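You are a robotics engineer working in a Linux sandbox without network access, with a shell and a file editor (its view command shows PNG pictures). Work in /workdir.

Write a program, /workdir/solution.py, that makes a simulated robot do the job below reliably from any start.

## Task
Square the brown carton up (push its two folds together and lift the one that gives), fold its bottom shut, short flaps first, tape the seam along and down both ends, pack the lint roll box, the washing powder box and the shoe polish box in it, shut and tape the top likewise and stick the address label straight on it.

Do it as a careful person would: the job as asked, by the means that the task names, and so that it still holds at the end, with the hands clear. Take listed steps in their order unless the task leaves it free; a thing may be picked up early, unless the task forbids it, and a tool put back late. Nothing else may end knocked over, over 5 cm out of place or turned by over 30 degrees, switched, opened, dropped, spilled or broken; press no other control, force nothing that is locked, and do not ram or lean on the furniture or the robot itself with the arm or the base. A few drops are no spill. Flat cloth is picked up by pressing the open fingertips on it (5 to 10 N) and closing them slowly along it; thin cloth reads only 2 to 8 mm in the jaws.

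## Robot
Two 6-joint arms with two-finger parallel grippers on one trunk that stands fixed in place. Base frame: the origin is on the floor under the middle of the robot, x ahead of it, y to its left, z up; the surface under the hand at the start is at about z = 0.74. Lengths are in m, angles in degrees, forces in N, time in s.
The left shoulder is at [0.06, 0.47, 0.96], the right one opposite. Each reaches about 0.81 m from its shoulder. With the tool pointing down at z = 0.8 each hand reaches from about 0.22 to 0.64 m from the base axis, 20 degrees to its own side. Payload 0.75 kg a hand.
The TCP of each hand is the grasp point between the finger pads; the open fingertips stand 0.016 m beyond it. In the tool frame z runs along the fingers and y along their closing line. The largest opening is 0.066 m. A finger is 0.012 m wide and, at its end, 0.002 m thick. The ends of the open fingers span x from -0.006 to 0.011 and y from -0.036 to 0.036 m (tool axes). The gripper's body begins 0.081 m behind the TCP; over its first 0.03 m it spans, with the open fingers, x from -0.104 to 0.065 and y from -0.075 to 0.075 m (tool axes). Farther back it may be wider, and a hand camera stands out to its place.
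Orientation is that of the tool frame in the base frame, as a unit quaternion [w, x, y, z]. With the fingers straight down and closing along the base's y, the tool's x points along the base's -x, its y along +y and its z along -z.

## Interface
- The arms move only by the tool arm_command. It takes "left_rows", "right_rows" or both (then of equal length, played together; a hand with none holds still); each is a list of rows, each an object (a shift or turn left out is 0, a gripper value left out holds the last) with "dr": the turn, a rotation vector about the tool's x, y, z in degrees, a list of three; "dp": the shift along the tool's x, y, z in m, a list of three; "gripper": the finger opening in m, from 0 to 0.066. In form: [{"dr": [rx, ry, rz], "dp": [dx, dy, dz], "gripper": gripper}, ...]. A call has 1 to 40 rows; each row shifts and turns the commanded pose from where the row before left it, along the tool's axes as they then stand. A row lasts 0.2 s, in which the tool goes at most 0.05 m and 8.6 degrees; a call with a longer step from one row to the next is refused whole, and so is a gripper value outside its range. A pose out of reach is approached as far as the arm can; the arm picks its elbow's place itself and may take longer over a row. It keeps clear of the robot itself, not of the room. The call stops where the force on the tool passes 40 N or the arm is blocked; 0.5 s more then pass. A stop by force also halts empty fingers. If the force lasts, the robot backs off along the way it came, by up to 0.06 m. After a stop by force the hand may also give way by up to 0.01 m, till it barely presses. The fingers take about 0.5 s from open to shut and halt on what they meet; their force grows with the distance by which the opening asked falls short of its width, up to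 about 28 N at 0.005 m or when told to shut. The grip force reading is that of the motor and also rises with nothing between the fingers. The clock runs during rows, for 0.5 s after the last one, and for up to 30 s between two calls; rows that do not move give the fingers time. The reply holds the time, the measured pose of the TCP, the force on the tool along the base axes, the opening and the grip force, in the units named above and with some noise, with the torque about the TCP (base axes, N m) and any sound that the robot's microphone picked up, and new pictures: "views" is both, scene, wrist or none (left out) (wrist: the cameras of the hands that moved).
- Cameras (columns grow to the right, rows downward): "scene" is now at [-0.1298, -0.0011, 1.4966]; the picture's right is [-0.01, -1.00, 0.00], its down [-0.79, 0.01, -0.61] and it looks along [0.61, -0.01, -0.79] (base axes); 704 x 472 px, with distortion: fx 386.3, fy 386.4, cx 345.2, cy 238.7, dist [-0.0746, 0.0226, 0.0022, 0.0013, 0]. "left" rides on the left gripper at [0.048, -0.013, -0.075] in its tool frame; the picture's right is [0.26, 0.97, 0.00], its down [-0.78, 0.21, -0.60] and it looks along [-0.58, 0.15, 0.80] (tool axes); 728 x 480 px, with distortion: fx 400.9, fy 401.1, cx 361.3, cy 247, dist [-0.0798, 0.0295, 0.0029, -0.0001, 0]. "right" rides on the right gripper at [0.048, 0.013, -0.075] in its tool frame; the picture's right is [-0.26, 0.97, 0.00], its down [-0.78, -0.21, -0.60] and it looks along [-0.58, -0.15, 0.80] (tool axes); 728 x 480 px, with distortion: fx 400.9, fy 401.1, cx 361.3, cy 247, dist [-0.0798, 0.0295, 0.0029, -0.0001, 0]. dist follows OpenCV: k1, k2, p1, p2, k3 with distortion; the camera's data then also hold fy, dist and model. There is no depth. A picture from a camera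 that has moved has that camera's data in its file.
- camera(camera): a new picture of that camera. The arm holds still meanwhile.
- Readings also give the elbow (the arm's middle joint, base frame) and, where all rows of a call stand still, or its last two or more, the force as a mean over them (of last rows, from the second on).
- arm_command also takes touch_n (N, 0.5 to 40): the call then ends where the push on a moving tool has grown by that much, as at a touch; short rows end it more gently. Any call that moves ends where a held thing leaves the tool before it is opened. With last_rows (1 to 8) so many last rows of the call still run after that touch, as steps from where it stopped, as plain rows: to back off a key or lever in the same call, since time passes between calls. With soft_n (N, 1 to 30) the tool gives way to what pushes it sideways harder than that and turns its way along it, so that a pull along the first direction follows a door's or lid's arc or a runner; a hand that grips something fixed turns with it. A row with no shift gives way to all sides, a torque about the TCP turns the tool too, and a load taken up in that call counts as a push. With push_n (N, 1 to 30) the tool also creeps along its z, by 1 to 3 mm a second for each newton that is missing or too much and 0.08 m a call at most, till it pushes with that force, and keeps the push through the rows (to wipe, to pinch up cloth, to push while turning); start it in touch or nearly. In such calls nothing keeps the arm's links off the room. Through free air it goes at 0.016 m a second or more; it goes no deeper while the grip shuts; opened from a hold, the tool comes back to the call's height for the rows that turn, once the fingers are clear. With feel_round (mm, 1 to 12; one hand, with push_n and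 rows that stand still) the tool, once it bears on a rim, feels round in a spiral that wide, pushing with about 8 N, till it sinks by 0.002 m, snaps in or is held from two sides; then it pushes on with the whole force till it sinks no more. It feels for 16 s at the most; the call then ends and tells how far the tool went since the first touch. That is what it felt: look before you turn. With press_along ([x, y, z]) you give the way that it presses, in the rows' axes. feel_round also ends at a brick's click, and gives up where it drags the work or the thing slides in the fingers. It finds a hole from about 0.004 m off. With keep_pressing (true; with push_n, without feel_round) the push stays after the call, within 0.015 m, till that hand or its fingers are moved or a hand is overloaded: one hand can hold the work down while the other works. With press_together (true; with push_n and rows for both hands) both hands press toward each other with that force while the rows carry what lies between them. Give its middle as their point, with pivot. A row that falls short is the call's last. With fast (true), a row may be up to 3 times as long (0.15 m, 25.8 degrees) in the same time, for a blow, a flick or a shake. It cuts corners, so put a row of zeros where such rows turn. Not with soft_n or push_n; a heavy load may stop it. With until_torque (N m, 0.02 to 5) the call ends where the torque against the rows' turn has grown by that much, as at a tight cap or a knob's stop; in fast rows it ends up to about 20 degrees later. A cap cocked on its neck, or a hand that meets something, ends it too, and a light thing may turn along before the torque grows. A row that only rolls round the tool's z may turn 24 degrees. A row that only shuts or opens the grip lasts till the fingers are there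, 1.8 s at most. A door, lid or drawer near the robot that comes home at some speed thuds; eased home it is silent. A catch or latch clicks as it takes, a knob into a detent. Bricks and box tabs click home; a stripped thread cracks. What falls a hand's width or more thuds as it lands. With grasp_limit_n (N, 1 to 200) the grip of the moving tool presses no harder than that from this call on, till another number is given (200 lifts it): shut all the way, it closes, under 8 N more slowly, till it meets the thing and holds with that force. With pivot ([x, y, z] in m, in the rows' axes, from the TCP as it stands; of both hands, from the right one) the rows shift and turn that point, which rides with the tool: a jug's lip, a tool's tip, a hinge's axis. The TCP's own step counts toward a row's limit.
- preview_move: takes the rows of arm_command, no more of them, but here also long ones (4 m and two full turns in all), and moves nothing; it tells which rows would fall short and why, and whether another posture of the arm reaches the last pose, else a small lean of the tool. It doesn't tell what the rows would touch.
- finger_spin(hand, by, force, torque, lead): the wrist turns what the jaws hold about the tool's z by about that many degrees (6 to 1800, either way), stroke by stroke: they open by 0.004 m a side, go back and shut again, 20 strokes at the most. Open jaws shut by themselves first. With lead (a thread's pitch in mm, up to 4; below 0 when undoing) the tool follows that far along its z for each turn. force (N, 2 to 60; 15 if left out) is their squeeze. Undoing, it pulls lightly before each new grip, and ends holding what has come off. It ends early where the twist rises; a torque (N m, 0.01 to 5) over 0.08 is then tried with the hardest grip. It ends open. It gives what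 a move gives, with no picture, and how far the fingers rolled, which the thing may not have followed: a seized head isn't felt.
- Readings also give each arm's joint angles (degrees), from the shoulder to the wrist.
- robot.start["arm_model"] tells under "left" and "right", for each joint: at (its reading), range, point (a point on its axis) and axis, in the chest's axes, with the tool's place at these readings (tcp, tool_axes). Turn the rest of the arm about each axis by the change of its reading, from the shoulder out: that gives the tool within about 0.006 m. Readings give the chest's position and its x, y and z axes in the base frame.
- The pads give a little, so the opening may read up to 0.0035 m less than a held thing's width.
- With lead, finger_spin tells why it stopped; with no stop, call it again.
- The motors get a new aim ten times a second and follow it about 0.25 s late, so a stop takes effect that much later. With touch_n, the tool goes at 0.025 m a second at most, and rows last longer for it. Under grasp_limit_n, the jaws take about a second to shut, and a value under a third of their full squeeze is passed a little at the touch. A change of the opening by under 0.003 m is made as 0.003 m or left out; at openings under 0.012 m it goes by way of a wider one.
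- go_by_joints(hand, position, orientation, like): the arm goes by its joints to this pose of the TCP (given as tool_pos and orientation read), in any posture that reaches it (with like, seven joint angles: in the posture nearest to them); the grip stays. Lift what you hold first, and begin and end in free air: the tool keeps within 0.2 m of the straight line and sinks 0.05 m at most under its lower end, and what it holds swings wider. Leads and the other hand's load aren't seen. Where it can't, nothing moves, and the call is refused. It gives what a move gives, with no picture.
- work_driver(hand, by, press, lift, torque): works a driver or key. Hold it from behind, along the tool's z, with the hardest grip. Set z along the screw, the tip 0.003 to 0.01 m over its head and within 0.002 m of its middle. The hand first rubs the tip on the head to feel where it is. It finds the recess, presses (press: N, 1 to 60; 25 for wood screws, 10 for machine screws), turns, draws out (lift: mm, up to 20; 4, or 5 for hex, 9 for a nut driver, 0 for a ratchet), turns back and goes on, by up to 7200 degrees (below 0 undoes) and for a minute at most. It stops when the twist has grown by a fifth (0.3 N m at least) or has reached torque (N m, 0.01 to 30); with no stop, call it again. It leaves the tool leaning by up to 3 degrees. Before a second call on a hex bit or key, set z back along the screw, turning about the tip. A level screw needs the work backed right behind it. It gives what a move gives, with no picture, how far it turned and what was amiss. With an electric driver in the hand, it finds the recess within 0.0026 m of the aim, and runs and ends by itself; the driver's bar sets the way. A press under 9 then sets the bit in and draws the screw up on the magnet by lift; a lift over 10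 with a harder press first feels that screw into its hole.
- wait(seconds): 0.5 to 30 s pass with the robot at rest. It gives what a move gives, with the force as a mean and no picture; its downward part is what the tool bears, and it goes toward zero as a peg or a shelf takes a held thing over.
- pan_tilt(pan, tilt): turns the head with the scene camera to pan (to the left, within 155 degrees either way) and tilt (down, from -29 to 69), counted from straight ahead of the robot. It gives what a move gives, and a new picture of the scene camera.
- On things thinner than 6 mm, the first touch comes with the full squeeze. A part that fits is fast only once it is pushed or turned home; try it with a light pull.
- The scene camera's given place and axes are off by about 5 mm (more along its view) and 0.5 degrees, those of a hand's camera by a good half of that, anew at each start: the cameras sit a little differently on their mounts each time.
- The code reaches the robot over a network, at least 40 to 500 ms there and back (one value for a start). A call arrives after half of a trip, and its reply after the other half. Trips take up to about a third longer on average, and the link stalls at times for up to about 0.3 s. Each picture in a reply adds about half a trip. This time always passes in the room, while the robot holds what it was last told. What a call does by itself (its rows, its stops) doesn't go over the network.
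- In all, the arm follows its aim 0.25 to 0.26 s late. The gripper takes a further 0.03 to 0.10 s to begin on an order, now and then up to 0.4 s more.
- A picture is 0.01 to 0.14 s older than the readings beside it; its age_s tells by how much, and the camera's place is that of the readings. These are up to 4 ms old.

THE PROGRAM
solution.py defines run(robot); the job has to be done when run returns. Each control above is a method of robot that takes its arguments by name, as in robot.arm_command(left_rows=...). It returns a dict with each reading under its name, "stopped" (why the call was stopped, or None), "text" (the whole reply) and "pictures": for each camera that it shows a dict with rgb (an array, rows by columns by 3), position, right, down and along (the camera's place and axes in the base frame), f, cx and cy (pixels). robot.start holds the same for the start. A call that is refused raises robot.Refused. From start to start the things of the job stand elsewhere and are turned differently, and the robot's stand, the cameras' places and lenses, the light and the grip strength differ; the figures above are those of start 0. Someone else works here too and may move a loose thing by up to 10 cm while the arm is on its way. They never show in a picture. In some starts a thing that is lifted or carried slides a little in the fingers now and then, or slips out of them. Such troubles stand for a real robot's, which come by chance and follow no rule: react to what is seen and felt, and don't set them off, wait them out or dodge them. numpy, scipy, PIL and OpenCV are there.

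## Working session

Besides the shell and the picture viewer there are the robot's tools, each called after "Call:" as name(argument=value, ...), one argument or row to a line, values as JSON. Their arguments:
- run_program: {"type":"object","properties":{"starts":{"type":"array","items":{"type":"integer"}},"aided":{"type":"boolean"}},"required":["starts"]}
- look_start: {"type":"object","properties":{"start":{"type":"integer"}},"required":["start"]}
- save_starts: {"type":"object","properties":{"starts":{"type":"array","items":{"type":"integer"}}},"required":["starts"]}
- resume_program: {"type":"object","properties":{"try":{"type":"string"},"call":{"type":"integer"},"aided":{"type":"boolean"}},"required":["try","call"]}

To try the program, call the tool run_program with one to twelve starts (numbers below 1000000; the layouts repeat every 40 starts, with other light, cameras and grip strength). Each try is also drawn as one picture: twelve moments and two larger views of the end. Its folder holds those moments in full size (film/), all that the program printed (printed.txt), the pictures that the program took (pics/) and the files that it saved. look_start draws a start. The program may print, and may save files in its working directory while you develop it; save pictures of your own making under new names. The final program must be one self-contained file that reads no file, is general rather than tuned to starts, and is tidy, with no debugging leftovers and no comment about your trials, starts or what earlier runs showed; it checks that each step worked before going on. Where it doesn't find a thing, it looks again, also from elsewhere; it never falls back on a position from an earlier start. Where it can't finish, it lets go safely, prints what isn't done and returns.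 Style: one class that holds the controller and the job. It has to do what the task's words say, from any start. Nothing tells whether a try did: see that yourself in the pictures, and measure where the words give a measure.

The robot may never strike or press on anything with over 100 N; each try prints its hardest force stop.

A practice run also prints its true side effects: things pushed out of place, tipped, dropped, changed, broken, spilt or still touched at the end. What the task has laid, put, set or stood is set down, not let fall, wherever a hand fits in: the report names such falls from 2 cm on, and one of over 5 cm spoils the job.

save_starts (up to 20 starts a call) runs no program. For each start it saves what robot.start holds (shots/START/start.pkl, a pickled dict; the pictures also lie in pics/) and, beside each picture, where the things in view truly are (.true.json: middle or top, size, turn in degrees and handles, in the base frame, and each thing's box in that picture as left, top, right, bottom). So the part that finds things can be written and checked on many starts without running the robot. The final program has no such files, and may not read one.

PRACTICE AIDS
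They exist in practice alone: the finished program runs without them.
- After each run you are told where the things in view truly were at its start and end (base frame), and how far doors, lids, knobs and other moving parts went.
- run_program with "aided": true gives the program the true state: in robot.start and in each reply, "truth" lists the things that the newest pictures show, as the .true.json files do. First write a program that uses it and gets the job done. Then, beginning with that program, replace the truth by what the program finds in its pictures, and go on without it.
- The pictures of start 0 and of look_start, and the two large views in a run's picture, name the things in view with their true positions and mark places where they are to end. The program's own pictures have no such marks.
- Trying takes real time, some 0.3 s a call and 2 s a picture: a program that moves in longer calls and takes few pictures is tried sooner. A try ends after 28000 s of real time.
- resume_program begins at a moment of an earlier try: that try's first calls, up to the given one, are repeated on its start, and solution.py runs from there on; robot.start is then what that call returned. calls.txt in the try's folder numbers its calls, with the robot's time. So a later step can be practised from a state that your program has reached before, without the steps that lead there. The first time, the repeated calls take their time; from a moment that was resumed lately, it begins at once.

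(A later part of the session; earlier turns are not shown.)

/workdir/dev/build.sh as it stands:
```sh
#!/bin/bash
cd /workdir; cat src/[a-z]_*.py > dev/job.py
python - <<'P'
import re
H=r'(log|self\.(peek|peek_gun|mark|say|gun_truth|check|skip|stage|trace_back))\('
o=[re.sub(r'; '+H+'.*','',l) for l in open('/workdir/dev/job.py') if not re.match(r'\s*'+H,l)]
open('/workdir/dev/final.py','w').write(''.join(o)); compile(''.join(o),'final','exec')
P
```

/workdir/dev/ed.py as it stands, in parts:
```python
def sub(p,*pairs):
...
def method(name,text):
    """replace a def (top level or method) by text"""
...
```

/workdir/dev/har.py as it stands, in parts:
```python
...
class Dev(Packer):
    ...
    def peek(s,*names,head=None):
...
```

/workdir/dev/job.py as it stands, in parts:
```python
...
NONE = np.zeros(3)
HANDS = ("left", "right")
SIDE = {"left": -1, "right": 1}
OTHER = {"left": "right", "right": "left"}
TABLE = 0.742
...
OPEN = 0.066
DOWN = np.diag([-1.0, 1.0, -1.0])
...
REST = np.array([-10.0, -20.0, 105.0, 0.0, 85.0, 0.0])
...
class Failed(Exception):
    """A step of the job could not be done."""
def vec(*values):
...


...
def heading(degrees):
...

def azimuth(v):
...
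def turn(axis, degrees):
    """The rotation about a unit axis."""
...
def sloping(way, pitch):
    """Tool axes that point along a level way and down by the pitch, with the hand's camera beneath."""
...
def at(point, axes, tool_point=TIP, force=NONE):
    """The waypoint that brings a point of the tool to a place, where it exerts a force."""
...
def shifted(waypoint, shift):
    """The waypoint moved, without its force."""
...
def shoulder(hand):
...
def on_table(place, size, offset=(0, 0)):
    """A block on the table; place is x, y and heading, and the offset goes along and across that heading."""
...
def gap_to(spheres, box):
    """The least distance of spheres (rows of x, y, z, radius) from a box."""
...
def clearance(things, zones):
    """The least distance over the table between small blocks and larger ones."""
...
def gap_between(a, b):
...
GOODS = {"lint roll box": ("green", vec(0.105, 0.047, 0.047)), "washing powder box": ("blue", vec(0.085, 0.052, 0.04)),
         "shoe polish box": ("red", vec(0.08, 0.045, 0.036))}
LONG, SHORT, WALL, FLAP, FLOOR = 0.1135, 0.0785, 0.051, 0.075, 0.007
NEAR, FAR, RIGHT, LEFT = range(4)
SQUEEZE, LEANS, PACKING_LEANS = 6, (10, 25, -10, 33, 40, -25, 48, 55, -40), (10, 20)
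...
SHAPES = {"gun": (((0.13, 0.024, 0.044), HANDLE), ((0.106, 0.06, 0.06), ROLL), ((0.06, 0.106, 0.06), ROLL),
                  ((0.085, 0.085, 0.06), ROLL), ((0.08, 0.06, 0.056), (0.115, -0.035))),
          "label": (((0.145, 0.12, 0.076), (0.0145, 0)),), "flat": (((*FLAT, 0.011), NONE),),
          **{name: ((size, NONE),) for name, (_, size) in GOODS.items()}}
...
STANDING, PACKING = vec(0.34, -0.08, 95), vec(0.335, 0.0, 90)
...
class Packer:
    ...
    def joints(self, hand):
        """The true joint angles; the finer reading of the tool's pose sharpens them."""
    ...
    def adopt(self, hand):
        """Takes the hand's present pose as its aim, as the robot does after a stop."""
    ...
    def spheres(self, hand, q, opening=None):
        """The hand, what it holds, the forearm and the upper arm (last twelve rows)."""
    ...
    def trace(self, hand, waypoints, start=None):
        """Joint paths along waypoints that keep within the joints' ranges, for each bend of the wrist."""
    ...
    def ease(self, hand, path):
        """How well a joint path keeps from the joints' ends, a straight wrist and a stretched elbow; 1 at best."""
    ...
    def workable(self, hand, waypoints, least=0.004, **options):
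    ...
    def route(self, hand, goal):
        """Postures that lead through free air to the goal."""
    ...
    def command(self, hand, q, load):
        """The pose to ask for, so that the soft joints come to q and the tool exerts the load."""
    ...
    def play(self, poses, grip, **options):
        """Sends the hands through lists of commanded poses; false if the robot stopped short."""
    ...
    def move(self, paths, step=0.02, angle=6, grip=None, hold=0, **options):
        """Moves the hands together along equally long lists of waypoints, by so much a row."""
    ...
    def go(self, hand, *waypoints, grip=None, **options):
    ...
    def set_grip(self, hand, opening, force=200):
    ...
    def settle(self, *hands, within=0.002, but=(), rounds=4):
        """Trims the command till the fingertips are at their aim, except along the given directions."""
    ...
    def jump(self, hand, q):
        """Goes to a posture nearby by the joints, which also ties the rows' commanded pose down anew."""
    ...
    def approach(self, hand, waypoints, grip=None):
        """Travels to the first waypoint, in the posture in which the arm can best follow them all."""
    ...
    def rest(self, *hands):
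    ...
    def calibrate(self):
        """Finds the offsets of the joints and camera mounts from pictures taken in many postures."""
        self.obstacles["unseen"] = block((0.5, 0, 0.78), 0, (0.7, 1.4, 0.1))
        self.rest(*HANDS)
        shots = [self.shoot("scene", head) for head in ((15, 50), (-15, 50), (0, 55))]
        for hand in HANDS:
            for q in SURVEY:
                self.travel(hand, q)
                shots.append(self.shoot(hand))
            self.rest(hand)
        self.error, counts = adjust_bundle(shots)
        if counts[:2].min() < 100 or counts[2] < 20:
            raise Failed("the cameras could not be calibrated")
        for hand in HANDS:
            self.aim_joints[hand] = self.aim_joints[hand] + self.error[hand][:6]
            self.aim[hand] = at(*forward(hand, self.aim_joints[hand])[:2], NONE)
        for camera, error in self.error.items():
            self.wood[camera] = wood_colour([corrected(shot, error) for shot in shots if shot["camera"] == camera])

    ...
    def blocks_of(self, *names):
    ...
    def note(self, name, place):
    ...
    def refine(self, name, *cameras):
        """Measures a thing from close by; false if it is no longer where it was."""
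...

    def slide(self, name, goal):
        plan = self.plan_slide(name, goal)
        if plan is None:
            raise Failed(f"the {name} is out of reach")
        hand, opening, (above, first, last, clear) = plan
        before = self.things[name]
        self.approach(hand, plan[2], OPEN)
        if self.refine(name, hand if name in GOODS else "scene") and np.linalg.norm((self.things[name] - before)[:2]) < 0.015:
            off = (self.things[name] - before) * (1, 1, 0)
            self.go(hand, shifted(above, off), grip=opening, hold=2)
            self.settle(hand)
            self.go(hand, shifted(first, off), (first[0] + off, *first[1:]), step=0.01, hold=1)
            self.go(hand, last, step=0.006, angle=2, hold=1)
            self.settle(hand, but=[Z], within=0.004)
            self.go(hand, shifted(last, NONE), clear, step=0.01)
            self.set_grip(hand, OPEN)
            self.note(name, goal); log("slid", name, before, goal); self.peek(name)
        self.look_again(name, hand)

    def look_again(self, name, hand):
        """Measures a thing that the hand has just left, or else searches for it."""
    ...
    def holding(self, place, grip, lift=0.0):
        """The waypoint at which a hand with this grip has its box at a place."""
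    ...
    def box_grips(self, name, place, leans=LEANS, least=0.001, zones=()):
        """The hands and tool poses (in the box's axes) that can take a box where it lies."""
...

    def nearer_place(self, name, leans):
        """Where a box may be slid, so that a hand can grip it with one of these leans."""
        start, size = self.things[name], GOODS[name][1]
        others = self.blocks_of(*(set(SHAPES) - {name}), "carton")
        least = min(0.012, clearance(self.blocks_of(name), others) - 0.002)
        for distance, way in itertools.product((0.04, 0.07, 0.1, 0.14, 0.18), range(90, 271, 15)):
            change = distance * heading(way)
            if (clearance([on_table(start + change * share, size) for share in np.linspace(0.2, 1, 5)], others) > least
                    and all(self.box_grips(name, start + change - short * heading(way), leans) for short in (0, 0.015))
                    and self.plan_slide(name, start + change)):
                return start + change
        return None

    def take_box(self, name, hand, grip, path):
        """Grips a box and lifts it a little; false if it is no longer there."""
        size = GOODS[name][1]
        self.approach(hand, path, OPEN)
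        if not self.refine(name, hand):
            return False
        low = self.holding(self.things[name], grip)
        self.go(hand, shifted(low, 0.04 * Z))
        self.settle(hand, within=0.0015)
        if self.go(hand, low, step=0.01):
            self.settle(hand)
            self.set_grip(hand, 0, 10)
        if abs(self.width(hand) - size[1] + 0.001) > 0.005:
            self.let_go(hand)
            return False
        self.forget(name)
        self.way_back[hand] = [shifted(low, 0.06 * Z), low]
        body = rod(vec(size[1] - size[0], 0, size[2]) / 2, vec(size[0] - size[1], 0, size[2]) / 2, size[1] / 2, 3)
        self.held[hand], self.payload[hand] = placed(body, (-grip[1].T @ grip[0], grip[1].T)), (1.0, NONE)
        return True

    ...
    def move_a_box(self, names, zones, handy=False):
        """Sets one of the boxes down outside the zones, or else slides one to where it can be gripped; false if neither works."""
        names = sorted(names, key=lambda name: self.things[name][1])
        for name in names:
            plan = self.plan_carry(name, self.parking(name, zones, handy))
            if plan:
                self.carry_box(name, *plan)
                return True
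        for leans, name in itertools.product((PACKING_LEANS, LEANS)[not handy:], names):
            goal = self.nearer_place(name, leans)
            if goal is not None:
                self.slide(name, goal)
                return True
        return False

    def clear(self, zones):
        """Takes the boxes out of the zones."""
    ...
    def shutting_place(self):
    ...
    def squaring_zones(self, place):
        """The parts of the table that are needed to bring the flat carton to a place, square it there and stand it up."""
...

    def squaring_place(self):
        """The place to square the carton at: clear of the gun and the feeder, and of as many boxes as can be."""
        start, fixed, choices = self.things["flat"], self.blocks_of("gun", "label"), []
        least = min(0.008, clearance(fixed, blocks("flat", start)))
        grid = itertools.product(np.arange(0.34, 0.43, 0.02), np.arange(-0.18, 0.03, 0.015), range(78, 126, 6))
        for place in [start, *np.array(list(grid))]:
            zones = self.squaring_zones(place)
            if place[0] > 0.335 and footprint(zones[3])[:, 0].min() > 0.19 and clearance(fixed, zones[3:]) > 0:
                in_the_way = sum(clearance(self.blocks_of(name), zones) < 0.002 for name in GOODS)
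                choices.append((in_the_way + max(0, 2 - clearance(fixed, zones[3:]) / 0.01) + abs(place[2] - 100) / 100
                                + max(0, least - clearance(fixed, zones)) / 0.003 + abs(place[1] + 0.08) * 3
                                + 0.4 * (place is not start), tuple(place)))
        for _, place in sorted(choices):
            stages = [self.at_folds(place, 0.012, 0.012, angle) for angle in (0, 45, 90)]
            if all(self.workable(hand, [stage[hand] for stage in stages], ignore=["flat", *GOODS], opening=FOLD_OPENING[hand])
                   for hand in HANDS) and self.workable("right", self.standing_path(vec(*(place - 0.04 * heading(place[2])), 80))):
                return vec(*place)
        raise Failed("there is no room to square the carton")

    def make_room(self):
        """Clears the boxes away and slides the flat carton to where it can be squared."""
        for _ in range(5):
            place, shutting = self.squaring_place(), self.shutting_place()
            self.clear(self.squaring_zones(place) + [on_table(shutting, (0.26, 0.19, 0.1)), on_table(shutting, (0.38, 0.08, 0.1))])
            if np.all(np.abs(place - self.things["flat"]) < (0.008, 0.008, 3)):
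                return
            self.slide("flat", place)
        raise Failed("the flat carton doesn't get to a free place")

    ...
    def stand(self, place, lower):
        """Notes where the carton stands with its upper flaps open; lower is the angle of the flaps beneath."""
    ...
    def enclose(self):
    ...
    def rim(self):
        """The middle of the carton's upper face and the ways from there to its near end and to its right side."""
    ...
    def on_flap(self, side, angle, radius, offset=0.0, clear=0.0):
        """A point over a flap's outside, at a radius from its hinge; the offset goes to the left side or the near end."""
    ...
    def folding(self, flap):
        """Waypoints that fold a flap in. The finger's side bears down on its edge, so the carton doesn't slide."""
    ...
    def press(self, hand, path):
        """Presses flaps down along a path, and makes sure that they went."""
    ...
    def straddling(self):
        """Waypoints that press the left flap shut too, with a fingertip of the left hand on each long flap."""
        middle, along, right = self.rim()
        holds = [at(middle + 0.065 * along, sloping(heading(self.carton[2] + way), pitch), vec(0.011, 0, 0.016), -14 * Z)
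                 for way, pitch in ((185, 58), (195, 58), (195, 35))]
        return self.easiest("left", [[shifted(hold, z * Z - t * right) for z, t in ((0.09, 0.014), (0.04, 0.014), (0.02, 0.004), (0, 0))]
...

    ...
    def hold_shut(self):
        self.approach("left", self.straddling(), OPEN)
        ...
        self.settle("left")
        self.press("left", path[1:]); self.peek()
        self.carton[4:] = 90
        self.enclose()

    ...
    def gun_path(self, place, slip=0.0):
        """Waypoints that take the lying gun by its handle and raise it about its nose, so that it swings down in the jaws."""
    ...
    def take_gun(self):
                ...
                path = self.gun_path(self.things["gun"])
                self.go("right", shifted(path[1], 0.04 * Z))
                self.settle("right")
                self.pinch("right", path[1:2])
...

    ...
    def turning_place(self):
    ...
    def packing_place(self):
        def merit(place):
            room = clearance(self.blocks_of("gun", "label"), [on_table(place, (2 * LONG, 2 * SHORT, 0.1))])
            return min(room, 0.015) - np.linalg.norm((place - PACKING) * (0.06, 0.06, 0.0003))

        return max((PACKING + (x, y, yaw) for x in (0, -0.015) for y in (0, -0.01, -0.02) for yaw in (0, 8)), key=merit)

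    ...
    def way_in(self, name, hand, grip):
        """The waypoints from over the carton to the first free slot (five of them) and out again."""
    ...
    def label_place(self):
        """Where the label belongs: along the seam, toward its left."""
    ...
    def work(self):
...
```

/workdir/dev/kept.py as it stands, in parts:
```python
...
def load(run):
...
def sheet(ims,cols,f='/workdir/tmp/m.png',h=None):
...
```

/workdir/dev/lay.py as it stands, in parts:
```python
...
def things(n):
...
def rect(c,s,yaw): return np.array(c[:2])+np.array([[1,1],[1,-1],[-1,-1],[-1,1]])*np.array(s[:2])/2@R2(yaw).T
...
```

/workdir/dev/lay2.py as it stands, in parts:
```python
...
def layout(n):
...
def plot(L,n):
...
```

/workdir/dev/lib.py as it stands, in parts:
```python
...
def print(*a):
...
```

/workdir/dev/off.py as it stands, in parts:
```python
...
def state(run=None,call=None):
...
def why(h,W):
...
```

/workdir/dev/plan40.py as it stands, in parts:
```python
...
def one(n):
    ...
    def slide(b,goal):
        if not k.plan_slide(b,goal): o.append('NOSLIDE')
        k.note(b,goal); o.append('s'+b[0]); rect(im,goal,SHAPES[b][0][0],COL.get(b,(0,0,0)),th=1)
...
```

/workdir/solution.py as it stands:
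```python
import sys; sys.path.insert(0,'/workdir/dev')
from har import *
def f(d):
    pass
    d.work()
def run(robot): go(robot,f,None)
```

```bash
cd /workdir; python - <<'P'
import sys; sys.path.insert(0,'dev')
from ed import *
method('travel','''
    def swing(self, hand, goal):
        """Turns the joints evenly to a posture. Rows leave the bend of a straight wrist open, so it passes that by the joints."""
        def rest_of_way():
            return np.linspace(self.aim_joints[hand], goal, int(np.abs(goal - self.aim_joints[hand]).max() / 6) + 2)

        if np.abs(rest_of_way()[:, 4]).min() < 15 and all(self.jump(hand, q) for q in rest_of_way()[:0:-10][::-1]):
            return True
        return (self.play({hand: [self.command(hand, q, np.zeros(6)) for q in rest_of_way()[1:]]}, {})
                and np.abs(self.joints(hand) - goal).max() < 40)

    def travel(self, hand, goal, grip=None):
        """Takes the arm through free air to a posture."""
        if grip is not None and grip != self.opening[hand]:
            self.set_grip(hand, grip)
        for _ in range(4):
            if all(self.swing(hand, via) for via in self.route(hand, goal)):
                self.jump(hand, goal)
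                if np.abs(self.joints(hand) - goal).max() < 15:
                    return
            log("astray", self.joints(hand), goal)
            self.adopt(hand)
        raise Failed(f"the {hand} arm is held up on its way")
''')
method('plan_slide','''
    def sliding(self, name, goal, hand, spot, force):
        """Waypoints that slide a thing to a goal with the fingertips pressed on a spot of its top, if the hand can do that."""
        start, top = self.things[name], TABLE + SHAPES[name][0][0][2]
        ends = [vec(*place[:2], top) + turn(Z, place[2] - start[2]) @ spot for place in (start, goal)]
        for pitch, spin, skew in itertools.product((54, 47, 38), (90, -90), (0, 25, -25)):
            axes = sloping(heading(azimuth(ends[0] - shoulder(hand)) + skew), pitch) @ turn(Z, spin)
            path = [at(ends[0] + 0.045 * Z, axes), *(at(end, axes, force=-force * Z) for end in ends), at(ends[1] + 0.045 * Z, axes)]
            if self.workable(hand, path, opening=0, ignore=[name]):
                return path
        return None

    def plan_slide(self, name, goal):
        """The paths by which one hand slides a box, or both hands the flat carton, to a goal."""
        start = self.things[name]
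        if name in GOODS:
            paths = ((hand, self.sliding(name, goal, hand, 0.012 * heading(azimuth(start - goal)), 4)) for hand in HANDS)
            return next(({hand: path} for hand, path in paths if path), None)
        paths = {hand: self.sliding(name, goal, hand, turn(Z, start[2]) @ vec(-0.11 * SIDE[hand], 0.02, 0), 4.5) for hand in HANDS}
        return paths if all(paths.values()) else None
''')
method('slide','''
    def slide(self, name, goal):
        paths, before = self.plan_slide(name, goal), self.things[name]
        if paths is None:
            raise Failed("the carton is out of reach")
        for hand, path in paths.items():
            self.approach(hand, path, OPEN)
        if self.refine(name, hand if name in GOODS else "scene") and np.linalg.norm((self.things[name] - before)[:2]) < 0.015:
            off = (self.things[name] - before) * (1, 1, 0)
            self.move({hand: [shifted(path[0], off)] for hand, path in paths.items()}, grip=dict.fromkeys(paths, 0), hold=2)
            self.settle(*paths)
            self.move({hand: [shifted(path[1], off), (path[1][0] + off, *path[1][1:])] for hand, path in paths.items()}, step=0.01, hold=1)
            self.move({hand: path[2:3] for hand, path in paths.items()}, step=0.006, angle=2, hold=1)
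            self.settle(*paths, but=[Z], within=0.004)
            self.move({hand: [shifted(path[2], NONE), path[3]] for hand, path in paths.items()}, step=0.01)
            self.set_grip(hand, OPEN)
            self.note(name, goal); log("slid", name, before, goal); self.peek(name)
        self.look_again(name, hand)
''')
sub('f_','''        self.rest(hand)
        if not there:
''','''        self.rest(*HANDS)
        if not there:
''','''        low = self.holding(self.things[name], grip)
''','''        low = self.holding(self.things[name], grip)
        if not self.trace(hand, [self.aim[hand], shifted(low, 0.04 * Z), low], self.aim_joints[hand]):
            return False
''')
sub('g_','def squaring_place(self):\n        """The place to square the carton at: clear of the gun and the feeder, and of as many boxes as can be."""',
 'def squaring_place(self, bother):\n        """The place to square the carton at: clear of the gun, the feeder and most boxes, and worth the bother of sliding it."""',
 '+ 0.4 * (place is not start)','+ bother * (place is not start)','''        for _ in range(5):
            place, shutting = self.squaring_place(), self.shutting_place()''','''        for bother in (0.4, 0.8, 1.5, 3, 9):
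            place, shutting = self.squaring_place(bother), self.shutting_place()''',
 'place[0] > 0.335 and footprint','place[0] > 0.332 and footprint')
sub('h_','vec(0.011, 0, 0.016), -14 * Z)','vec(0.011, 0, 0.016), -17 * Z)','''        self.press("left", path[1:]); self.peek()
        self.carton[4:] = 90''','''        self.press("left", path[1:]); self.peek()
        self.set_grip("left", 0.045); self.peek()
        self.carton[4:] = 90''')
P
dev/build.sh; cd dev; cat plan40.py; python - <<'P'
from off import *
d=state('133_start72',437)
for k in list(d.obstacles):
    if k.split()[0] in ('label','lint','washing','shoe'): del d.obstacles[k]
for x in (.335,.315):
  for yaw in (80,90,105):
    o=[]
    for y in (0,-.03,-.06,-.09,-.12):
        d.stand(vec(x,y,yaw),90); r=[]
        for h in HANDS:
            e=9
            for gone in ([],['lint roll box','shoe polish box']):
                th=dict(d.things); [d.things.pop(g) for g in gone]
                for lean in (10,20):
                    grip=vec(0,0,.032),turn(Y,-lean)@DOWN; P=d.trace(h,d.way_in('washing powder box',h,grip)); e=min(e,max([d.ease(h,p) for p in P],default=-1))
                d.things=th
            r.append(e)
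        hold=at(d.on_flap(RIGHT,0,.03,.02),sloping(heading(yaw+180),78),NONE)
        r.append(max([d.ease('left',p) for p in d.trace('left',[shifted(hold,.09*Z),hold])],default=-1))
        m,a,rr=d.rim(); pt=vec(*(m-rr*.014)[:2],TABLE+.031)
        r.append(max([d.ease('left',p) for p in d.trace('left',[at(pt+a*s+z*Z,turn(-rr,t)@sloping(-rr,80)) for s,z,t in ((-0.06, 0.17, -20), (-0.082, 0.09, -27), (-0.086, 0, -28), (-0.04, 0, -10))])],default=-1))
        o.append(','.join(f'{e*10:.0f}' for e in r))
    print(x,yaw,*o)
P
```

```text
from lay2 import *
import time
from multiprocessing import Pool
job.log=print
class R: start=pickle.load(open('/workdir/shots/0/start.pkl','rb'))
COL=dict(zip(GOODS,((0,170,0),(0,80,255),(220,0,0))))
def one(n):
    t=time.time(); L=layout(n); k=Packer(R); o=[]
    for a,p in L.items(): k.note(a,p)
    im=plot(L,n); k.mark=lambda *a:None
    def carry(b,h,g,goal,*a): k.note(b,goal); rect(im,goal,GOODS[b][1],COL[b],th=2); o.append('c'+b[0])
    def slide(b,goal):
        if not k.plan_slide(b,goal): o.append('NOSLIDE')
        k.note(b,goal); o.append('s'+b[0]); rect(im,goal,SHAPES[b][0][0],COL.get(b,(0,0,0)),th=1)
    def pk(b,h,g):
        o.append('P'+b[0]+h[0]+('' if k.workable(h,k.way_in(b,h,g),ignore=['carton',b]) else '!!')); k.forget(b); del k.things[b]
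    k.carry_box,k.slide,k.pack_box=carry,slide,pk
    try:
        k.make_room(); k.forget('flat'); o.append('|'); k.stand(k.shutting_place(),0); k.carton[4:]=90; k.enclose(); k.fetch_boxes(k.turning_place()); o.append('|'); k.stand(k.packing_place(),90); k.carton[7]=-46; k.enclose(); rect(im,k.carton,(.227,.157),(0,0,0),th=1); k.pack()
    except Failed as e: o.append(str(e).upper())
    return im,f"{n}: {' '.join(o)} {time.time()-t:.0f}s"
if __name__=='__main__':
    r=Pool(2).map(one,[int(a) for a in sys.argv[1:]] or range(40),1); print('; '.join(x[1] for x in r)); sheet([x[0] for x in r],6)
0.335 80 10,10,10,10 5,10,10,10 -10,8,10,-10 -10,7,10,-10 -10,5,6,-10
0.335 90 10,10,10,10 4,8,10,10 -10,6,10,-10 -10,5,10,-10 -10,3,-10,-10
0.335 105 9,9,10,10 -10,7,10,9 -10,6,10,-10 -10,4,8,-10 -10,4,-10,-10
0.315 80 10,10,10,10 7,10,10,10 -10,8,10,5 -10,7,10,-10 -10,5,8,-10
0.315 90 10,9,10,10 6,8,10,10 -10,6,10,5 -10,4,10,-10 -10,3,6,-10
0.315 105 10,8,10,10 4,6,10,10 -10,5,10,-10 -10,4,10,-10 -10,3,-10,-10
```

```bash
cd /workdir; python - <<'P'
import sys; sys.path.insert(0,'dev')
from ed import *
sub('j_','for x in (0, -0.015) for y in (0, -0.01, -0.02) for yaw in (0, 8)), key=merit)','for x in (0, -0.015, -0.03) for y in np.linspace(0, -0.05, 6) for yaw in (0, 8, 15)), key=merit)',
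'''            return min(room, 0.015) - np.linalg.norm((place - PACKING) * (0.06, 0.06, 0.0003))''','''            return min(room, 0.015) - np.linalg.norm((place - PACKING) * (0.1, 0.25, 0.0003))''')
P
dev/build.sh; cd dev; cat lay2.py | head -20; cat > dry.py <<'P'
"""dry run of the whole job on ideal arms: dry.py seed layouts"""
from lay2 import *
import time,traceback,inspect
from multiprocessing import Pool
job.log=lambda *a:None
class R:
    start=pickle.load(open('/workdir/shots/0/start.pkl','rb'))
    class Refused(Exception): pass
job.fit=lambda v,m,g,*a,**k:(np.array(g,float),g[-1])
class Dry(Packer):
    def __init__(s,L,seed):
        s.o=[]; s.q={h:REST.copy() for h in HANDS}; s.rng=np.random.default_rng(seed); s.hits={}; s.leads=0
        super().__init__(R); s.aim_joints=s.q
        for a,p in L.items(): s.note(a,p)
    def nop(s,*a,**k): return True
    peek=peek_gun=mark=say=gun_truth=check=skip=stage=look=survey=settle=calibrate=measure_gun=locate=nop
    def joints(s,h): return s.q[h]
    def call(s,*a,**k): return {'stopped':None,'text':''}
    def play(s,poses,grip,**k): s.opening.update(grip); s.heard.append('rip'); return True
    def width(s,h):
        f=inspect.currentframe().f_back
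        return GOODS[f.f_locals['name']][1][1] if 'name' in f.f_locals else .022
    def command(s,h,q,load):
        f=inspect.currentframe().f_back.f_back; names=[]
        while f: names.append(f.f_code.co_name); f=f.f_back
        if 'travel' not in names:
            w=next(n for n in names if n not in ('move','go','shift','together','set_grip','let_go','pinch','roll','press','lift_off','<listcomp>'))
            if w not in ('slide','take_box','carry_box','take_gun','take_label','put_gun_back'):
                b=s.spheres(h,q); G={k.split()[0]:9 for k in s.obstacles}
                for k,x in s.obstacles.items(): G[k.split()[0]]=min(G[k.split()[0]],gap_to(b[:-2],x))
                G['arm']=gap_between(b,s.spheres(OTHER[h],s.q[OTHER[h]]))+.008
                for k,g in G.items():
                    if g<0 and k not in('carton','flat'): s.hits[w,h[0],k]=min(s.hits.get((w,h[0],k),0),round(g*1000))
        return super().command(h,q,load)
    def refine(s,name,*c): s.note(name,s.things[name]+s.rng.normal(size=3)*(.002,.002,1)); return True
    def tube_stayed(s,within,search=False):
        if search: s.things['tube']=s.things['tube']+s.rng.normal(size=4)*(.005,.008,2,4)-(0,0,0,7)
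        s.obstacles["carton"]=on_table(s.things["tube"],(.24,.25,.157)); return True
    def carton_stayed(s,*a): s.carton[:3]+=s.rng.normal(size=3)*(.002,.002,.5); return True
    def find_carton(s):
        s.rest(*HANDS); s.carton[:3]+=s.rng.normal(size=3)*(.005,.005,1); s.enclose()
        g=clearance(s.blocks_of('gun','label'),[on_table(s.carton,(2*LONG,2*SHORT,.1))])
        if g<-.003: s.o.append(f'OVERLAP{g*1000:.0f}')
    def fit_carton(s,*a,**k): return s.carton.copy(),s.carton[6]
    def tape_share(s,*a): return 1
    def roller_lead(s):
        f=inspect.currentframe().f_back; L=f.f_locals
        if f.f_code.co_name=='tape_near_end': return vec(0,0,-.01 if 'sink' in L else -.007)
        return s.rim()[1]*.02*('z' in L)
    def packed_at(s,*a): return 0
    def label_slip(s,*a): s.held['left']=np.zeros((0,4)); return s.rng.normal(size=3)*(.003,.003,2)
    def label_on_carton(s): return s.label_place()
    def carry_box(s,b,*a): s.o.append('c'+b[0]); super().carry_box(b,*a)
    def slide(s,b,*a): s.o.append('s'+b[0]); super().slide(b,*a)
    def pack_box(s,b,h,g): s.o.append('P'+b[0]+h[0]); super().pack_box(b,h,g)
    def trace_back(s): s.o.append('FAIL '+str(sys.exc_info()[1])+' '+'<'.join(f.name for f in traceback.extract_tb(sys.exc_info()[2])[:0:-1])); s.withdraw=s.nop
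def one(n):
    t=time.time(); d=Dry(layout(n),n+1000*int(sys.argv[1])); job.print=d.nop
    try: d.work()
    except Exception: d.o.append(traceback.format_exc()[-400:])
    r=f"{n}: {' '.join(d.o)} "+' '.join(f"[{'.'.join(k)}{g}]" for k,g in d.hits.items() if g<-1)+f" {time.time()-t:.0f}s"; print(r,flush=True)
if __name__=='__main__': Pool(2).map(one,[int(a) for a in sys.argv[2:]] or range(40),1)
P
export OMP_NUM_THREADS=1; python dry.py 0 0 32 2 39
```

```text
from kept import *
def layout(n):
    T={t['name']:t for t in json.load(open(f'/workdir/shots/{n}/pics/000_scene.true.json'))['things']}
    t=T['brown carton inside']; c=vec(*t['top'][:2],0)+turn(Z,t['yaw'])@vec(.075,.045,0); L={'flat':vec(c[0],c[1],wrap(t['yaw']+180))}
    if 'red tape gun' in T: t=T['red tape gun']; L['gun']=vec(*t['centre'][:2],t['yaw'])
    else: L['gun']=vec(.42,-.5,10)
    for b in list(GOODS)+['address label']: t=T[b]; L[b.replace('address ','')]=vec(*t['centre'][:2],wrap(t['yaw']+90,180))
    return L
S=300
def px(p): return np.round(np.stack([(0.42-p[...,1])*S,(0.75-p[...,0])*S],-1)).astype(np.int32)
def rect(im,p,size,col,off=0,th=-1):
    q=quad(vec(p[0],p[1],0)+heading(p[2])*off,heading(p[2])*size[0]/2,heading(p[2]+90)*size[1]/2)
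    cv2.fillPoly(im,[px(q)],col) if th<0 else cv2.polylines(im,[px(q)],True,col,th)
def plot(L,n):
    im=np.full((int(.6*S),int(1.02*S),3),235,np.uint8); im[-1]=0; im[:,-1]=0
    cv2.line(im,tuple(px(vec(.222,.5))),tuple(px(vec(.222,-.7))),(150,150,150))
    rect(im,L['flat'],FLAT,(200,160,110)); rect(im,L['label'],(.12,.118),(60,60,80),.026); rect(im,L['label'],LABEL,(255,255,255))
    for f in gun_model(L['gun'])[0]: cv2.fillPoly(im,[px(f)],(230,120,0))
    for b,col in zip(GOODS,((0,170,0),(0,80,255),(220,0,0))): rect(im,L[b],GOODS[b][1],col)
    cv2.putText(im,str(n),(3,15),0,.5,(0,0,0)); return im
0: sl cl Pll Psr sw Pwr FAIL the right arm can't follow its path move<go<take_gun<tape [carry_carton.l.arm-21] [carry_carton.r.arm-18] 9s
32: sf Pwr cs Psr sl Plr  12s
39: cs cw cl sf FAIL the carton is out of reach slide<slide<make_room<square_up  3s
2: cs sf cl sw cw Pll Pwl Psr [carry_carton.l.arm-12] [carry_carton.r.arm-18] 13s
```

```bash
cd /workdir/dev; sed -i "s/s.q\[OTHER\[h\]\]))+.008/s.q[OTHER[h]]))+.008+('together' in names)/; s/+f\" {time.time()-t:.0f}s\"//" dry.py; export OMP_NUM_THREADS=1; time python dry.py 0 | sort -n | sed "s/arm can't //; s/move<go<//; s/FAIL the/FAIL/"
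```

```text
0: sl cl Pll Psr sw Pwr FAIL right follow its path take_gun<tape 
1: sf sl cl Pll Psr sw Pwr 
2: cs sf cl sw cw Pll Pwl Psr 
3: cs sf sl cl Pll Psr sw Pwr 
4: cs cw sf cl Pll Pwr Psr 
5: cs cw cl Pll Pwr Psr 
6: sf sl Pll cs Psr cw Pwr 
7: cw sl sl sl cl Pll Pwr Psr 
8: sf sl cl Pll cw Pwr ss Psr 
9: cs sf FAIL carton is out of reach slide<slide<make_room<square_up 
10: cw cl sf FAIL carton is out of reach slide<slide<make_room<square_up 
11: sf sl Pll Pwl Psr 
12: cs sf sw sw sw sw cw Pll Pwl Psr 
13: cs sw cw sl Pll Pwl Psr 
14: cs cw sl cl Pll Pwr Psr 
15: cs cw sl FAIL boxes can't be cleared away clear<fetch_boxes<turn_over 
16: cl sf Pll cs Psr cw Pwr 
17: cw cl sf cl ss ss ss cs Pll Pwr Psr 
18: cs sf sl cl Pll Pwr Psr FAIL right follow its path take_gun<tape 
19: cs sf cl Pll Psr cw Pwr 
20: cs sf cw sl Pll Pwl Psr 
21: cs cw sf cl Plr Pwr Psr 
22: cs sf sl cl Pll Psr sw Pwr 
23: sf cw ss ss ss cs FAIL left follow its path carry_box<carry_box<move_a_box<fetch_boxes<turn_over 
24: sl cl sw cw Pll Pwl Psr 
25: ss cs Pll Pwr Psl [fold.l.lint-7]
26: cs sw cw Pwl Psr cl Pll 
27: sf sl sl cl Pll Psr cw Pwr 
28: cs sf FAIL carton is out of reach slide<slide<make_room<square_up 
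29: cl sf cl Pll cs Psr cw Pwl 
30: sf ss cs sl Pll Pwl Psl 
31: sf sw cw Pll Pwl Psr 
32: sf Pwr cs Psr sl Plr 
33: sf cw Pll Pwl Psl 
34: cs sf cl Pll Psr sw Pwr 
35: Pll cs Psr sw Pwr 
36: Pll Psr cw Pwr 
37: cs sf Pll Psr cw Pwl 
38: cs sf sw sw cw Pll Pwl Psr 
39: cs cw cl sf FAIL carton is out of reach slide<slide<make_room<square_up 
real	4m38.375s
user	9m6.897s
sys	0m0.150s
```

```bash
cd /workdir/dev; cat > dd.py <<'P'
from dry import *
from off import why,best
job.log=lambda *a:None
def failed(n,seed=0):
    d=Dry(layout(n),n+1000*seed); job.print=d.nop; d.work(); return d
P
python - <<'P'
from dd import *
for n in (0,18):
    d=failed(n); print(d.things['gun'],d.q['right'].round()); why('right',d.gun_path(d.things['gun']))
for n in (9,10,28,39):
    d=failed(n); s=d.things['flat']; g=d.squaring_place(.4); print(n,s,g)
    for h in HANDS: print('  ',h,[[int(d.sliding('flat',g,h,turn(Z,s[2])@vec(-a*SIDE[h],b,0),4) is not None) for a in (.15,.11,.05)] for b in (.07,.02,-.04)])
P
```

```text
[ 0.4464 -0.4015  7.5353] [  10.   16.  113.   -4.   66. -170.]
5 16 113 5 67 171 | 5 27 115 5 54 170 | 3 18 116 3 57 167 | 2 12 112 2 61 163 | 2 11 105 1 65 159 | 2 12 96 2 68 155 | 1 2 87 2 88 155
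5 16 113 -175 -67 -9! | 5 27 115 -175 -54 -10! | 3 18 116 -177 -57 -13! | 2 12 112 -178 -61 -17! | 2 11 105 -179 -65 -21! | 2 12 96 -178 -68 -25! | 1 2 87 -178 -88 -25!
[ 0.4314 -0.4307  2.7566] [  1.  13. 118.   5.  65. 171.]
6 14 117 -5 65 -170 | 6 25 119 -5 51 -169 | 8 16 120 -3 55 -166 | 9 10 116 -2 60 -162 | 9 8 109 -1 64 -158 | 9 9 100 -2 66 -154 | 10 -2 91 -2 87 -154
6 14 117 175 -65 10! | 6 25 119 175 -51 11! | 8 16 120 177 -55 14! | 9 10 116 178 -60 18! | 9 8 109 179 -64 22! | 9 9 100 178 -66 26! | 10 -2 91 178 -87 26!
9 [ 0.2911 -0.0156 67.    ] [  0.36   -0.075 102.   ]
   left [[0, 1, 0], [1, 1, 1], [1, 1, 1]]
   right [[0, 0, 0], [0, 0, 1], [1, 1, 1]]
10 [ 0.3085 -0.1457 76.    ] [ 0.34  -0.045 84.   ]
   left [[1, 1, 1], [1, 1, 1], [1, 1, 1]]
   right [[0, 0, 0], [0, 0, 1], [1, 1, 1]]
28 [ 0.3025 -0.1167 76.    ] [  0.36   -0.045 102.   ]
   left [[1, 1, 1], [1, 1, 1], [1, 1, 1]]
   right [[0, 0, 0], [0, 0, 1], [1, 1, 1]]
39 [ 0.2947 -0.1158 89.    ] [  0.36  -0.18 102.  ]
   left [[0, 0, 0], [0, 0, 1], [1, 1, 1]]
   right [[0, 0, 0], [1, 1, 1], [1, 1, 1]]
```

```bash
cd /workdir; python - <<'P'
import sys; sys.path.insert(0,'dev')
from ed import *
sub('f_','''        paths = {hand: self.sliding(name, goal, hand, turn(Z, start[2]) @ vec(-0.11 * SIDE[hand], 0.02, 0), 4.5) for hand in HANDS}
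        return paths if all(paths.values()) else None
''','''        pairs = ({hand: self.sliding(name, goal, hand, turn(Z, start[2]) @ vec(-0.1 * SIDE[hand], near, 0), 4.5) for hand in HANDS}
                 for near in (0, -0.05, 0.05))
        return next((paths for paths in pairs if all(paths.values())), None)
''','[self.aim[hand], shifted(low, 0.04 * Z), low], self','[self.aim[hand], shifted(low, 0.04 * Z), low, *path[2:]], self')
sub('i_','''                self.go("right", shifted(path[1], 0.04 * Z))
''','''                if not self.trace("right", [self.aim["right"], *path], self.aim_joints["right"]):
                    self.approach("right", path)
                self.go("right", shifted(path[1], 0.04 * Z))
''')
P
dev/build.sh; cd dev; python - <<'P'
from dd import *
d=Dry(layout(25),25); job.print=d.nop; d.skip=lambda l:l.__delitem__(slice(3,None)); d.work(); d.stand(d.shutting_place(),0); print(d.things['lint roll box'])
for f in (NEAR,LEFT):
  for p in d.trace('left',d.folding(f)):
    S=np.array([d.spheres('left',q) for q in p]); G=np.array([[gap_to(s[None],d.blocks_of('lint')[0]) for s in b] for b in S]); i,j=np.unravel_index(G.argmin(),G.shape); print(f,G.min().round(3),i,j,S[i,j],p[i].round())
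d=failed(15); ims=[plot(layout(15),15)]; L=dict(layout(15)); L.update(d.things); L['flat']=vec(2,2,0); ims.append(plot(L,15)); rect(ims[1],d.turning_place(),(.227,.157),(0,0,0),th=1); rect(ims[1],d.carton,(.227,.157),(0,0,0),th=1); sheet([cv2.resize(i,None,fx=1.5,fy=1.5) for i in ims],2); print(d.things)
P
```

```text
[  0.422   0.196 -40.   ]
0 0.245 9 19 [0.3434 0.0023 0.9838 0.017 ] [  69.   34.   85. -108.   24.  119.]
0 0.245 9 19 [0.3434 0.0023 0.9838 0.017 ] [ 69.  34.  85.  72. -24. -61.]
3 0.178 2 27 [0.4352 0.1312 1.008  0.042 ] [  42.   41.   77.  110.   57. -124.]
3 0.178 2 27 [0.4352 0.1312 1.008  0.042 ] [ 42.  41.  77. -70. -57.  56.]
{'flat': array([ 0.3554, -0.1696, 90.3295]), 'gun': array([ 0.3919, -0.501 ,  5.4502]), 'lint roll box': array([ 0.5062, -0.0087, 45.7522]), 'washing powder box': array([ 0.6092, -0.1385, 21.2976]), 'shoe polish box': array([ 0.574 , -0.2789, 54.9828]), 'label': array([0.5 , 0.12, 0.  ]), 'tube': array([ 0.3624, -0.1753, 93.6508, 85.5369])}
```

View /workdir/tmp/m.png

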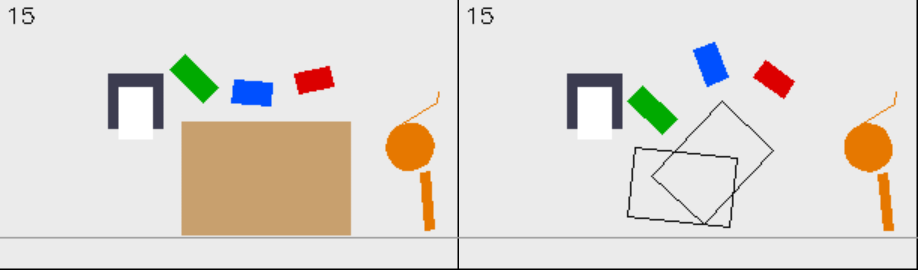

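```bash
cd /workdir; python - <<'P'
import sys; sys.path.insert(0,'dev')
from ed import *
method('nearer_place','''
    def sliding_place(self, name, good):
        """The nearest good place to which a box can be slid, with some to spare."""
        start, size = self.things[name], GOODS[name][1]
        others = self.blocks_of(*(set(SHAPES) - {name}), "carton")
        least = min(0.012, clearance(self.blocks_of(name), others) - 0.002)
        for distance, way in itertools.product((0.04, 0.07, 0.1, 0.14, 0.18), range(90, 361, 15)):
            change = distance * heading(way)
            if (clearance([on_table(start + change * share, size) for share in np.linspace(0.2, 1, 5)], others) > least
                    and good(start + change) and good(start + change - 0.015 * heading(way)) and self.plan_slide(name, start + change)):
                return start + change
        return None
''')
sub('f_','''        for leans, name in itertools.product((PACKING_LEANS, LEANS)[not handy:], names):
            goal = self.nearer_place(name, leans)
''','''        for leans, name in itertools.product((PACKING_LEANS, LEANS) if handy else (LEANS, None), names):
            goal = self.sliding_place(name, lambda place: self.box_grips(name, place, leans) if leans else
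                                      clearance([on_table(place, GOODS[name][1])], zones) > 0)
''','or else slides one to where it can be gripped; false if neither works','or else slides one within reach or out of them; false if nothing works')
sub('g_','''            self.clear(self.squaring_zones(place) + [on_table(shutting, (0.26, 0.19, 0.1)), on_table(shutting, (0.38, 0.08, 0.1))])''',
'''            self.clear(self.squaring_zones(place) + [on_table(place, (0.1, 0.07, 0.1), (0.22, 0)),
                                                     on_table(shutting, (0.26, 0.19, 0.1)), on_table(shutting, (0.38, 0.08, 0.1))])''')
P
dev/build.sh; cd dev; export OMP_NUM_THREADS=1; python dry.py 0 15 0 18 9 10 28 39 23 25 | sed "s/arm can't //; s/move<go<//; s/FAIL the/FAIL/"
```

```text
0: sl cl Pll Psr sw Pwr 
15: cs cw sl sl sl sl sl sl sl sl Pwr Psr FAIL boxes can't be packed pack<fill 
18: cs sf sl cl Pll Pwr Psr 
9: cs sf cw cl Pll Pwl Psr 
10: cw cl sf sf Pwr Psr cl Pll 
28: cs sf sw cw Pll Pwl Psr 
39: cs cw cl sf cl Pll Pwr Psr 
23: sf cw ss ss ss cs FAIL left follow its path carry_box<carry_box<move_a_box<fetch_boxes<turn_over 
25: cl ss cs Pll Pwr Psl 
```

```bash
cd /workdir && ls && wc -l src/*.py && cat dev/full.sh dev/sum.sh dev/l.sh dev/build.sh
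```

```text
dev
pics
runs
shots
solution.py
src
start0
tmp
   353 src/a_head.py
   191 src/b_see.py
   121 src/c_things.py
   299 src/d_ctrl.py
    82 src/e_look.py
   167 src/f_boxes.py
   167 src/g_square.py
   195 src/h_flaps.py
   223 src/i_tape.py
   197 src/j_pack.py
    97 src/k_label.py
    51 src/l_job.py
  2143 total
#!/bin/bash
cd /workdir; dev/build.sh; cat > solution.py <<P
import sys; sys.path.insert(0,'/workdir/dev')
from har import *
def f(d):
    ${2:-pass}
    d.work()
def run(robot): go(robot,f,${1:-None})
P
#!/bin/bash
# one-line outcome per start of the latest (or given) run
cd /workdir; N=${1:-$(ls runs | sed 's/_.*//' | sort -n | tail -1)}; for r in runs/${N}_*; do echo "--- ${r#runs/} $(grep STAGE $r/log.txt | awk '{printf "%s ",$3}')"; grep -A1 -E '^Stopped|Error' $r/log.txt | sed 's/Not done.*//' | cut -c1-200; grep -E '^tape|thud|stop by|blocked|FAILED' $r/log.txt | sed -E 's/ [lr] \[.*\]//' | cut -c1-120; done
#!/bin/bash
# l.sh RUN from to : compact log between call numbers
cd /workdir; r=$(ls -d runs/$1* | head -1); awk -v a=${2:-0} -v b=${3:-9999} '/^#[0-9]+/{n=substr($1,2)+0} /^== mark/{n=$3+0} n>=a&&n<=b' $r/log.txt | cut -c1-${4:-230} | grep -v '^stayed\|^(' | sed -E 's/ [lrfK]B=(89|9[0-4])//g; s/ lw=(89|90|91)//; s/  */ /g; s/np.float64//g; s/([0-9]\.[0-9]{3})[0-9]+/\1/g; s/([0-9]{2})\.[0-9]+/\1/g; s/\b0\./\./g; s/, / /g; s/\[ /[/g; s/ t(None|\.0|90)//g; s/carton:/C/; s/ .792\]/]/; s/ r \[.*heard/ heard/; s/roller s,t,z//; s/ q\[[^]]*\]//; s/( rip)+/ rip/; s/( 90\.){4}//; s/( \.){4}//' | awk '{k=$0; sub(/^#[0-9]+ /,"",k); if(k!=p)print; p=k}'
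#!/bin/bash
cd /workdir; cat src/[a-z]_*.py > dev/job.py
python - <<'P'
import re
H=r'(log|self\.(peek|peek_gun|mark|say|gun_truth|check|skip|stage|trace_back))\('
o=[re.sub(r'; '+H+'.*','',l) for l in open('/workdir/dev/job.py') if not re.match(r'\s*'+H,l)]
open('/workdir/dev/final.py','w').write(''.join(o)); compile(''.join(o),'final','exec')
P
```

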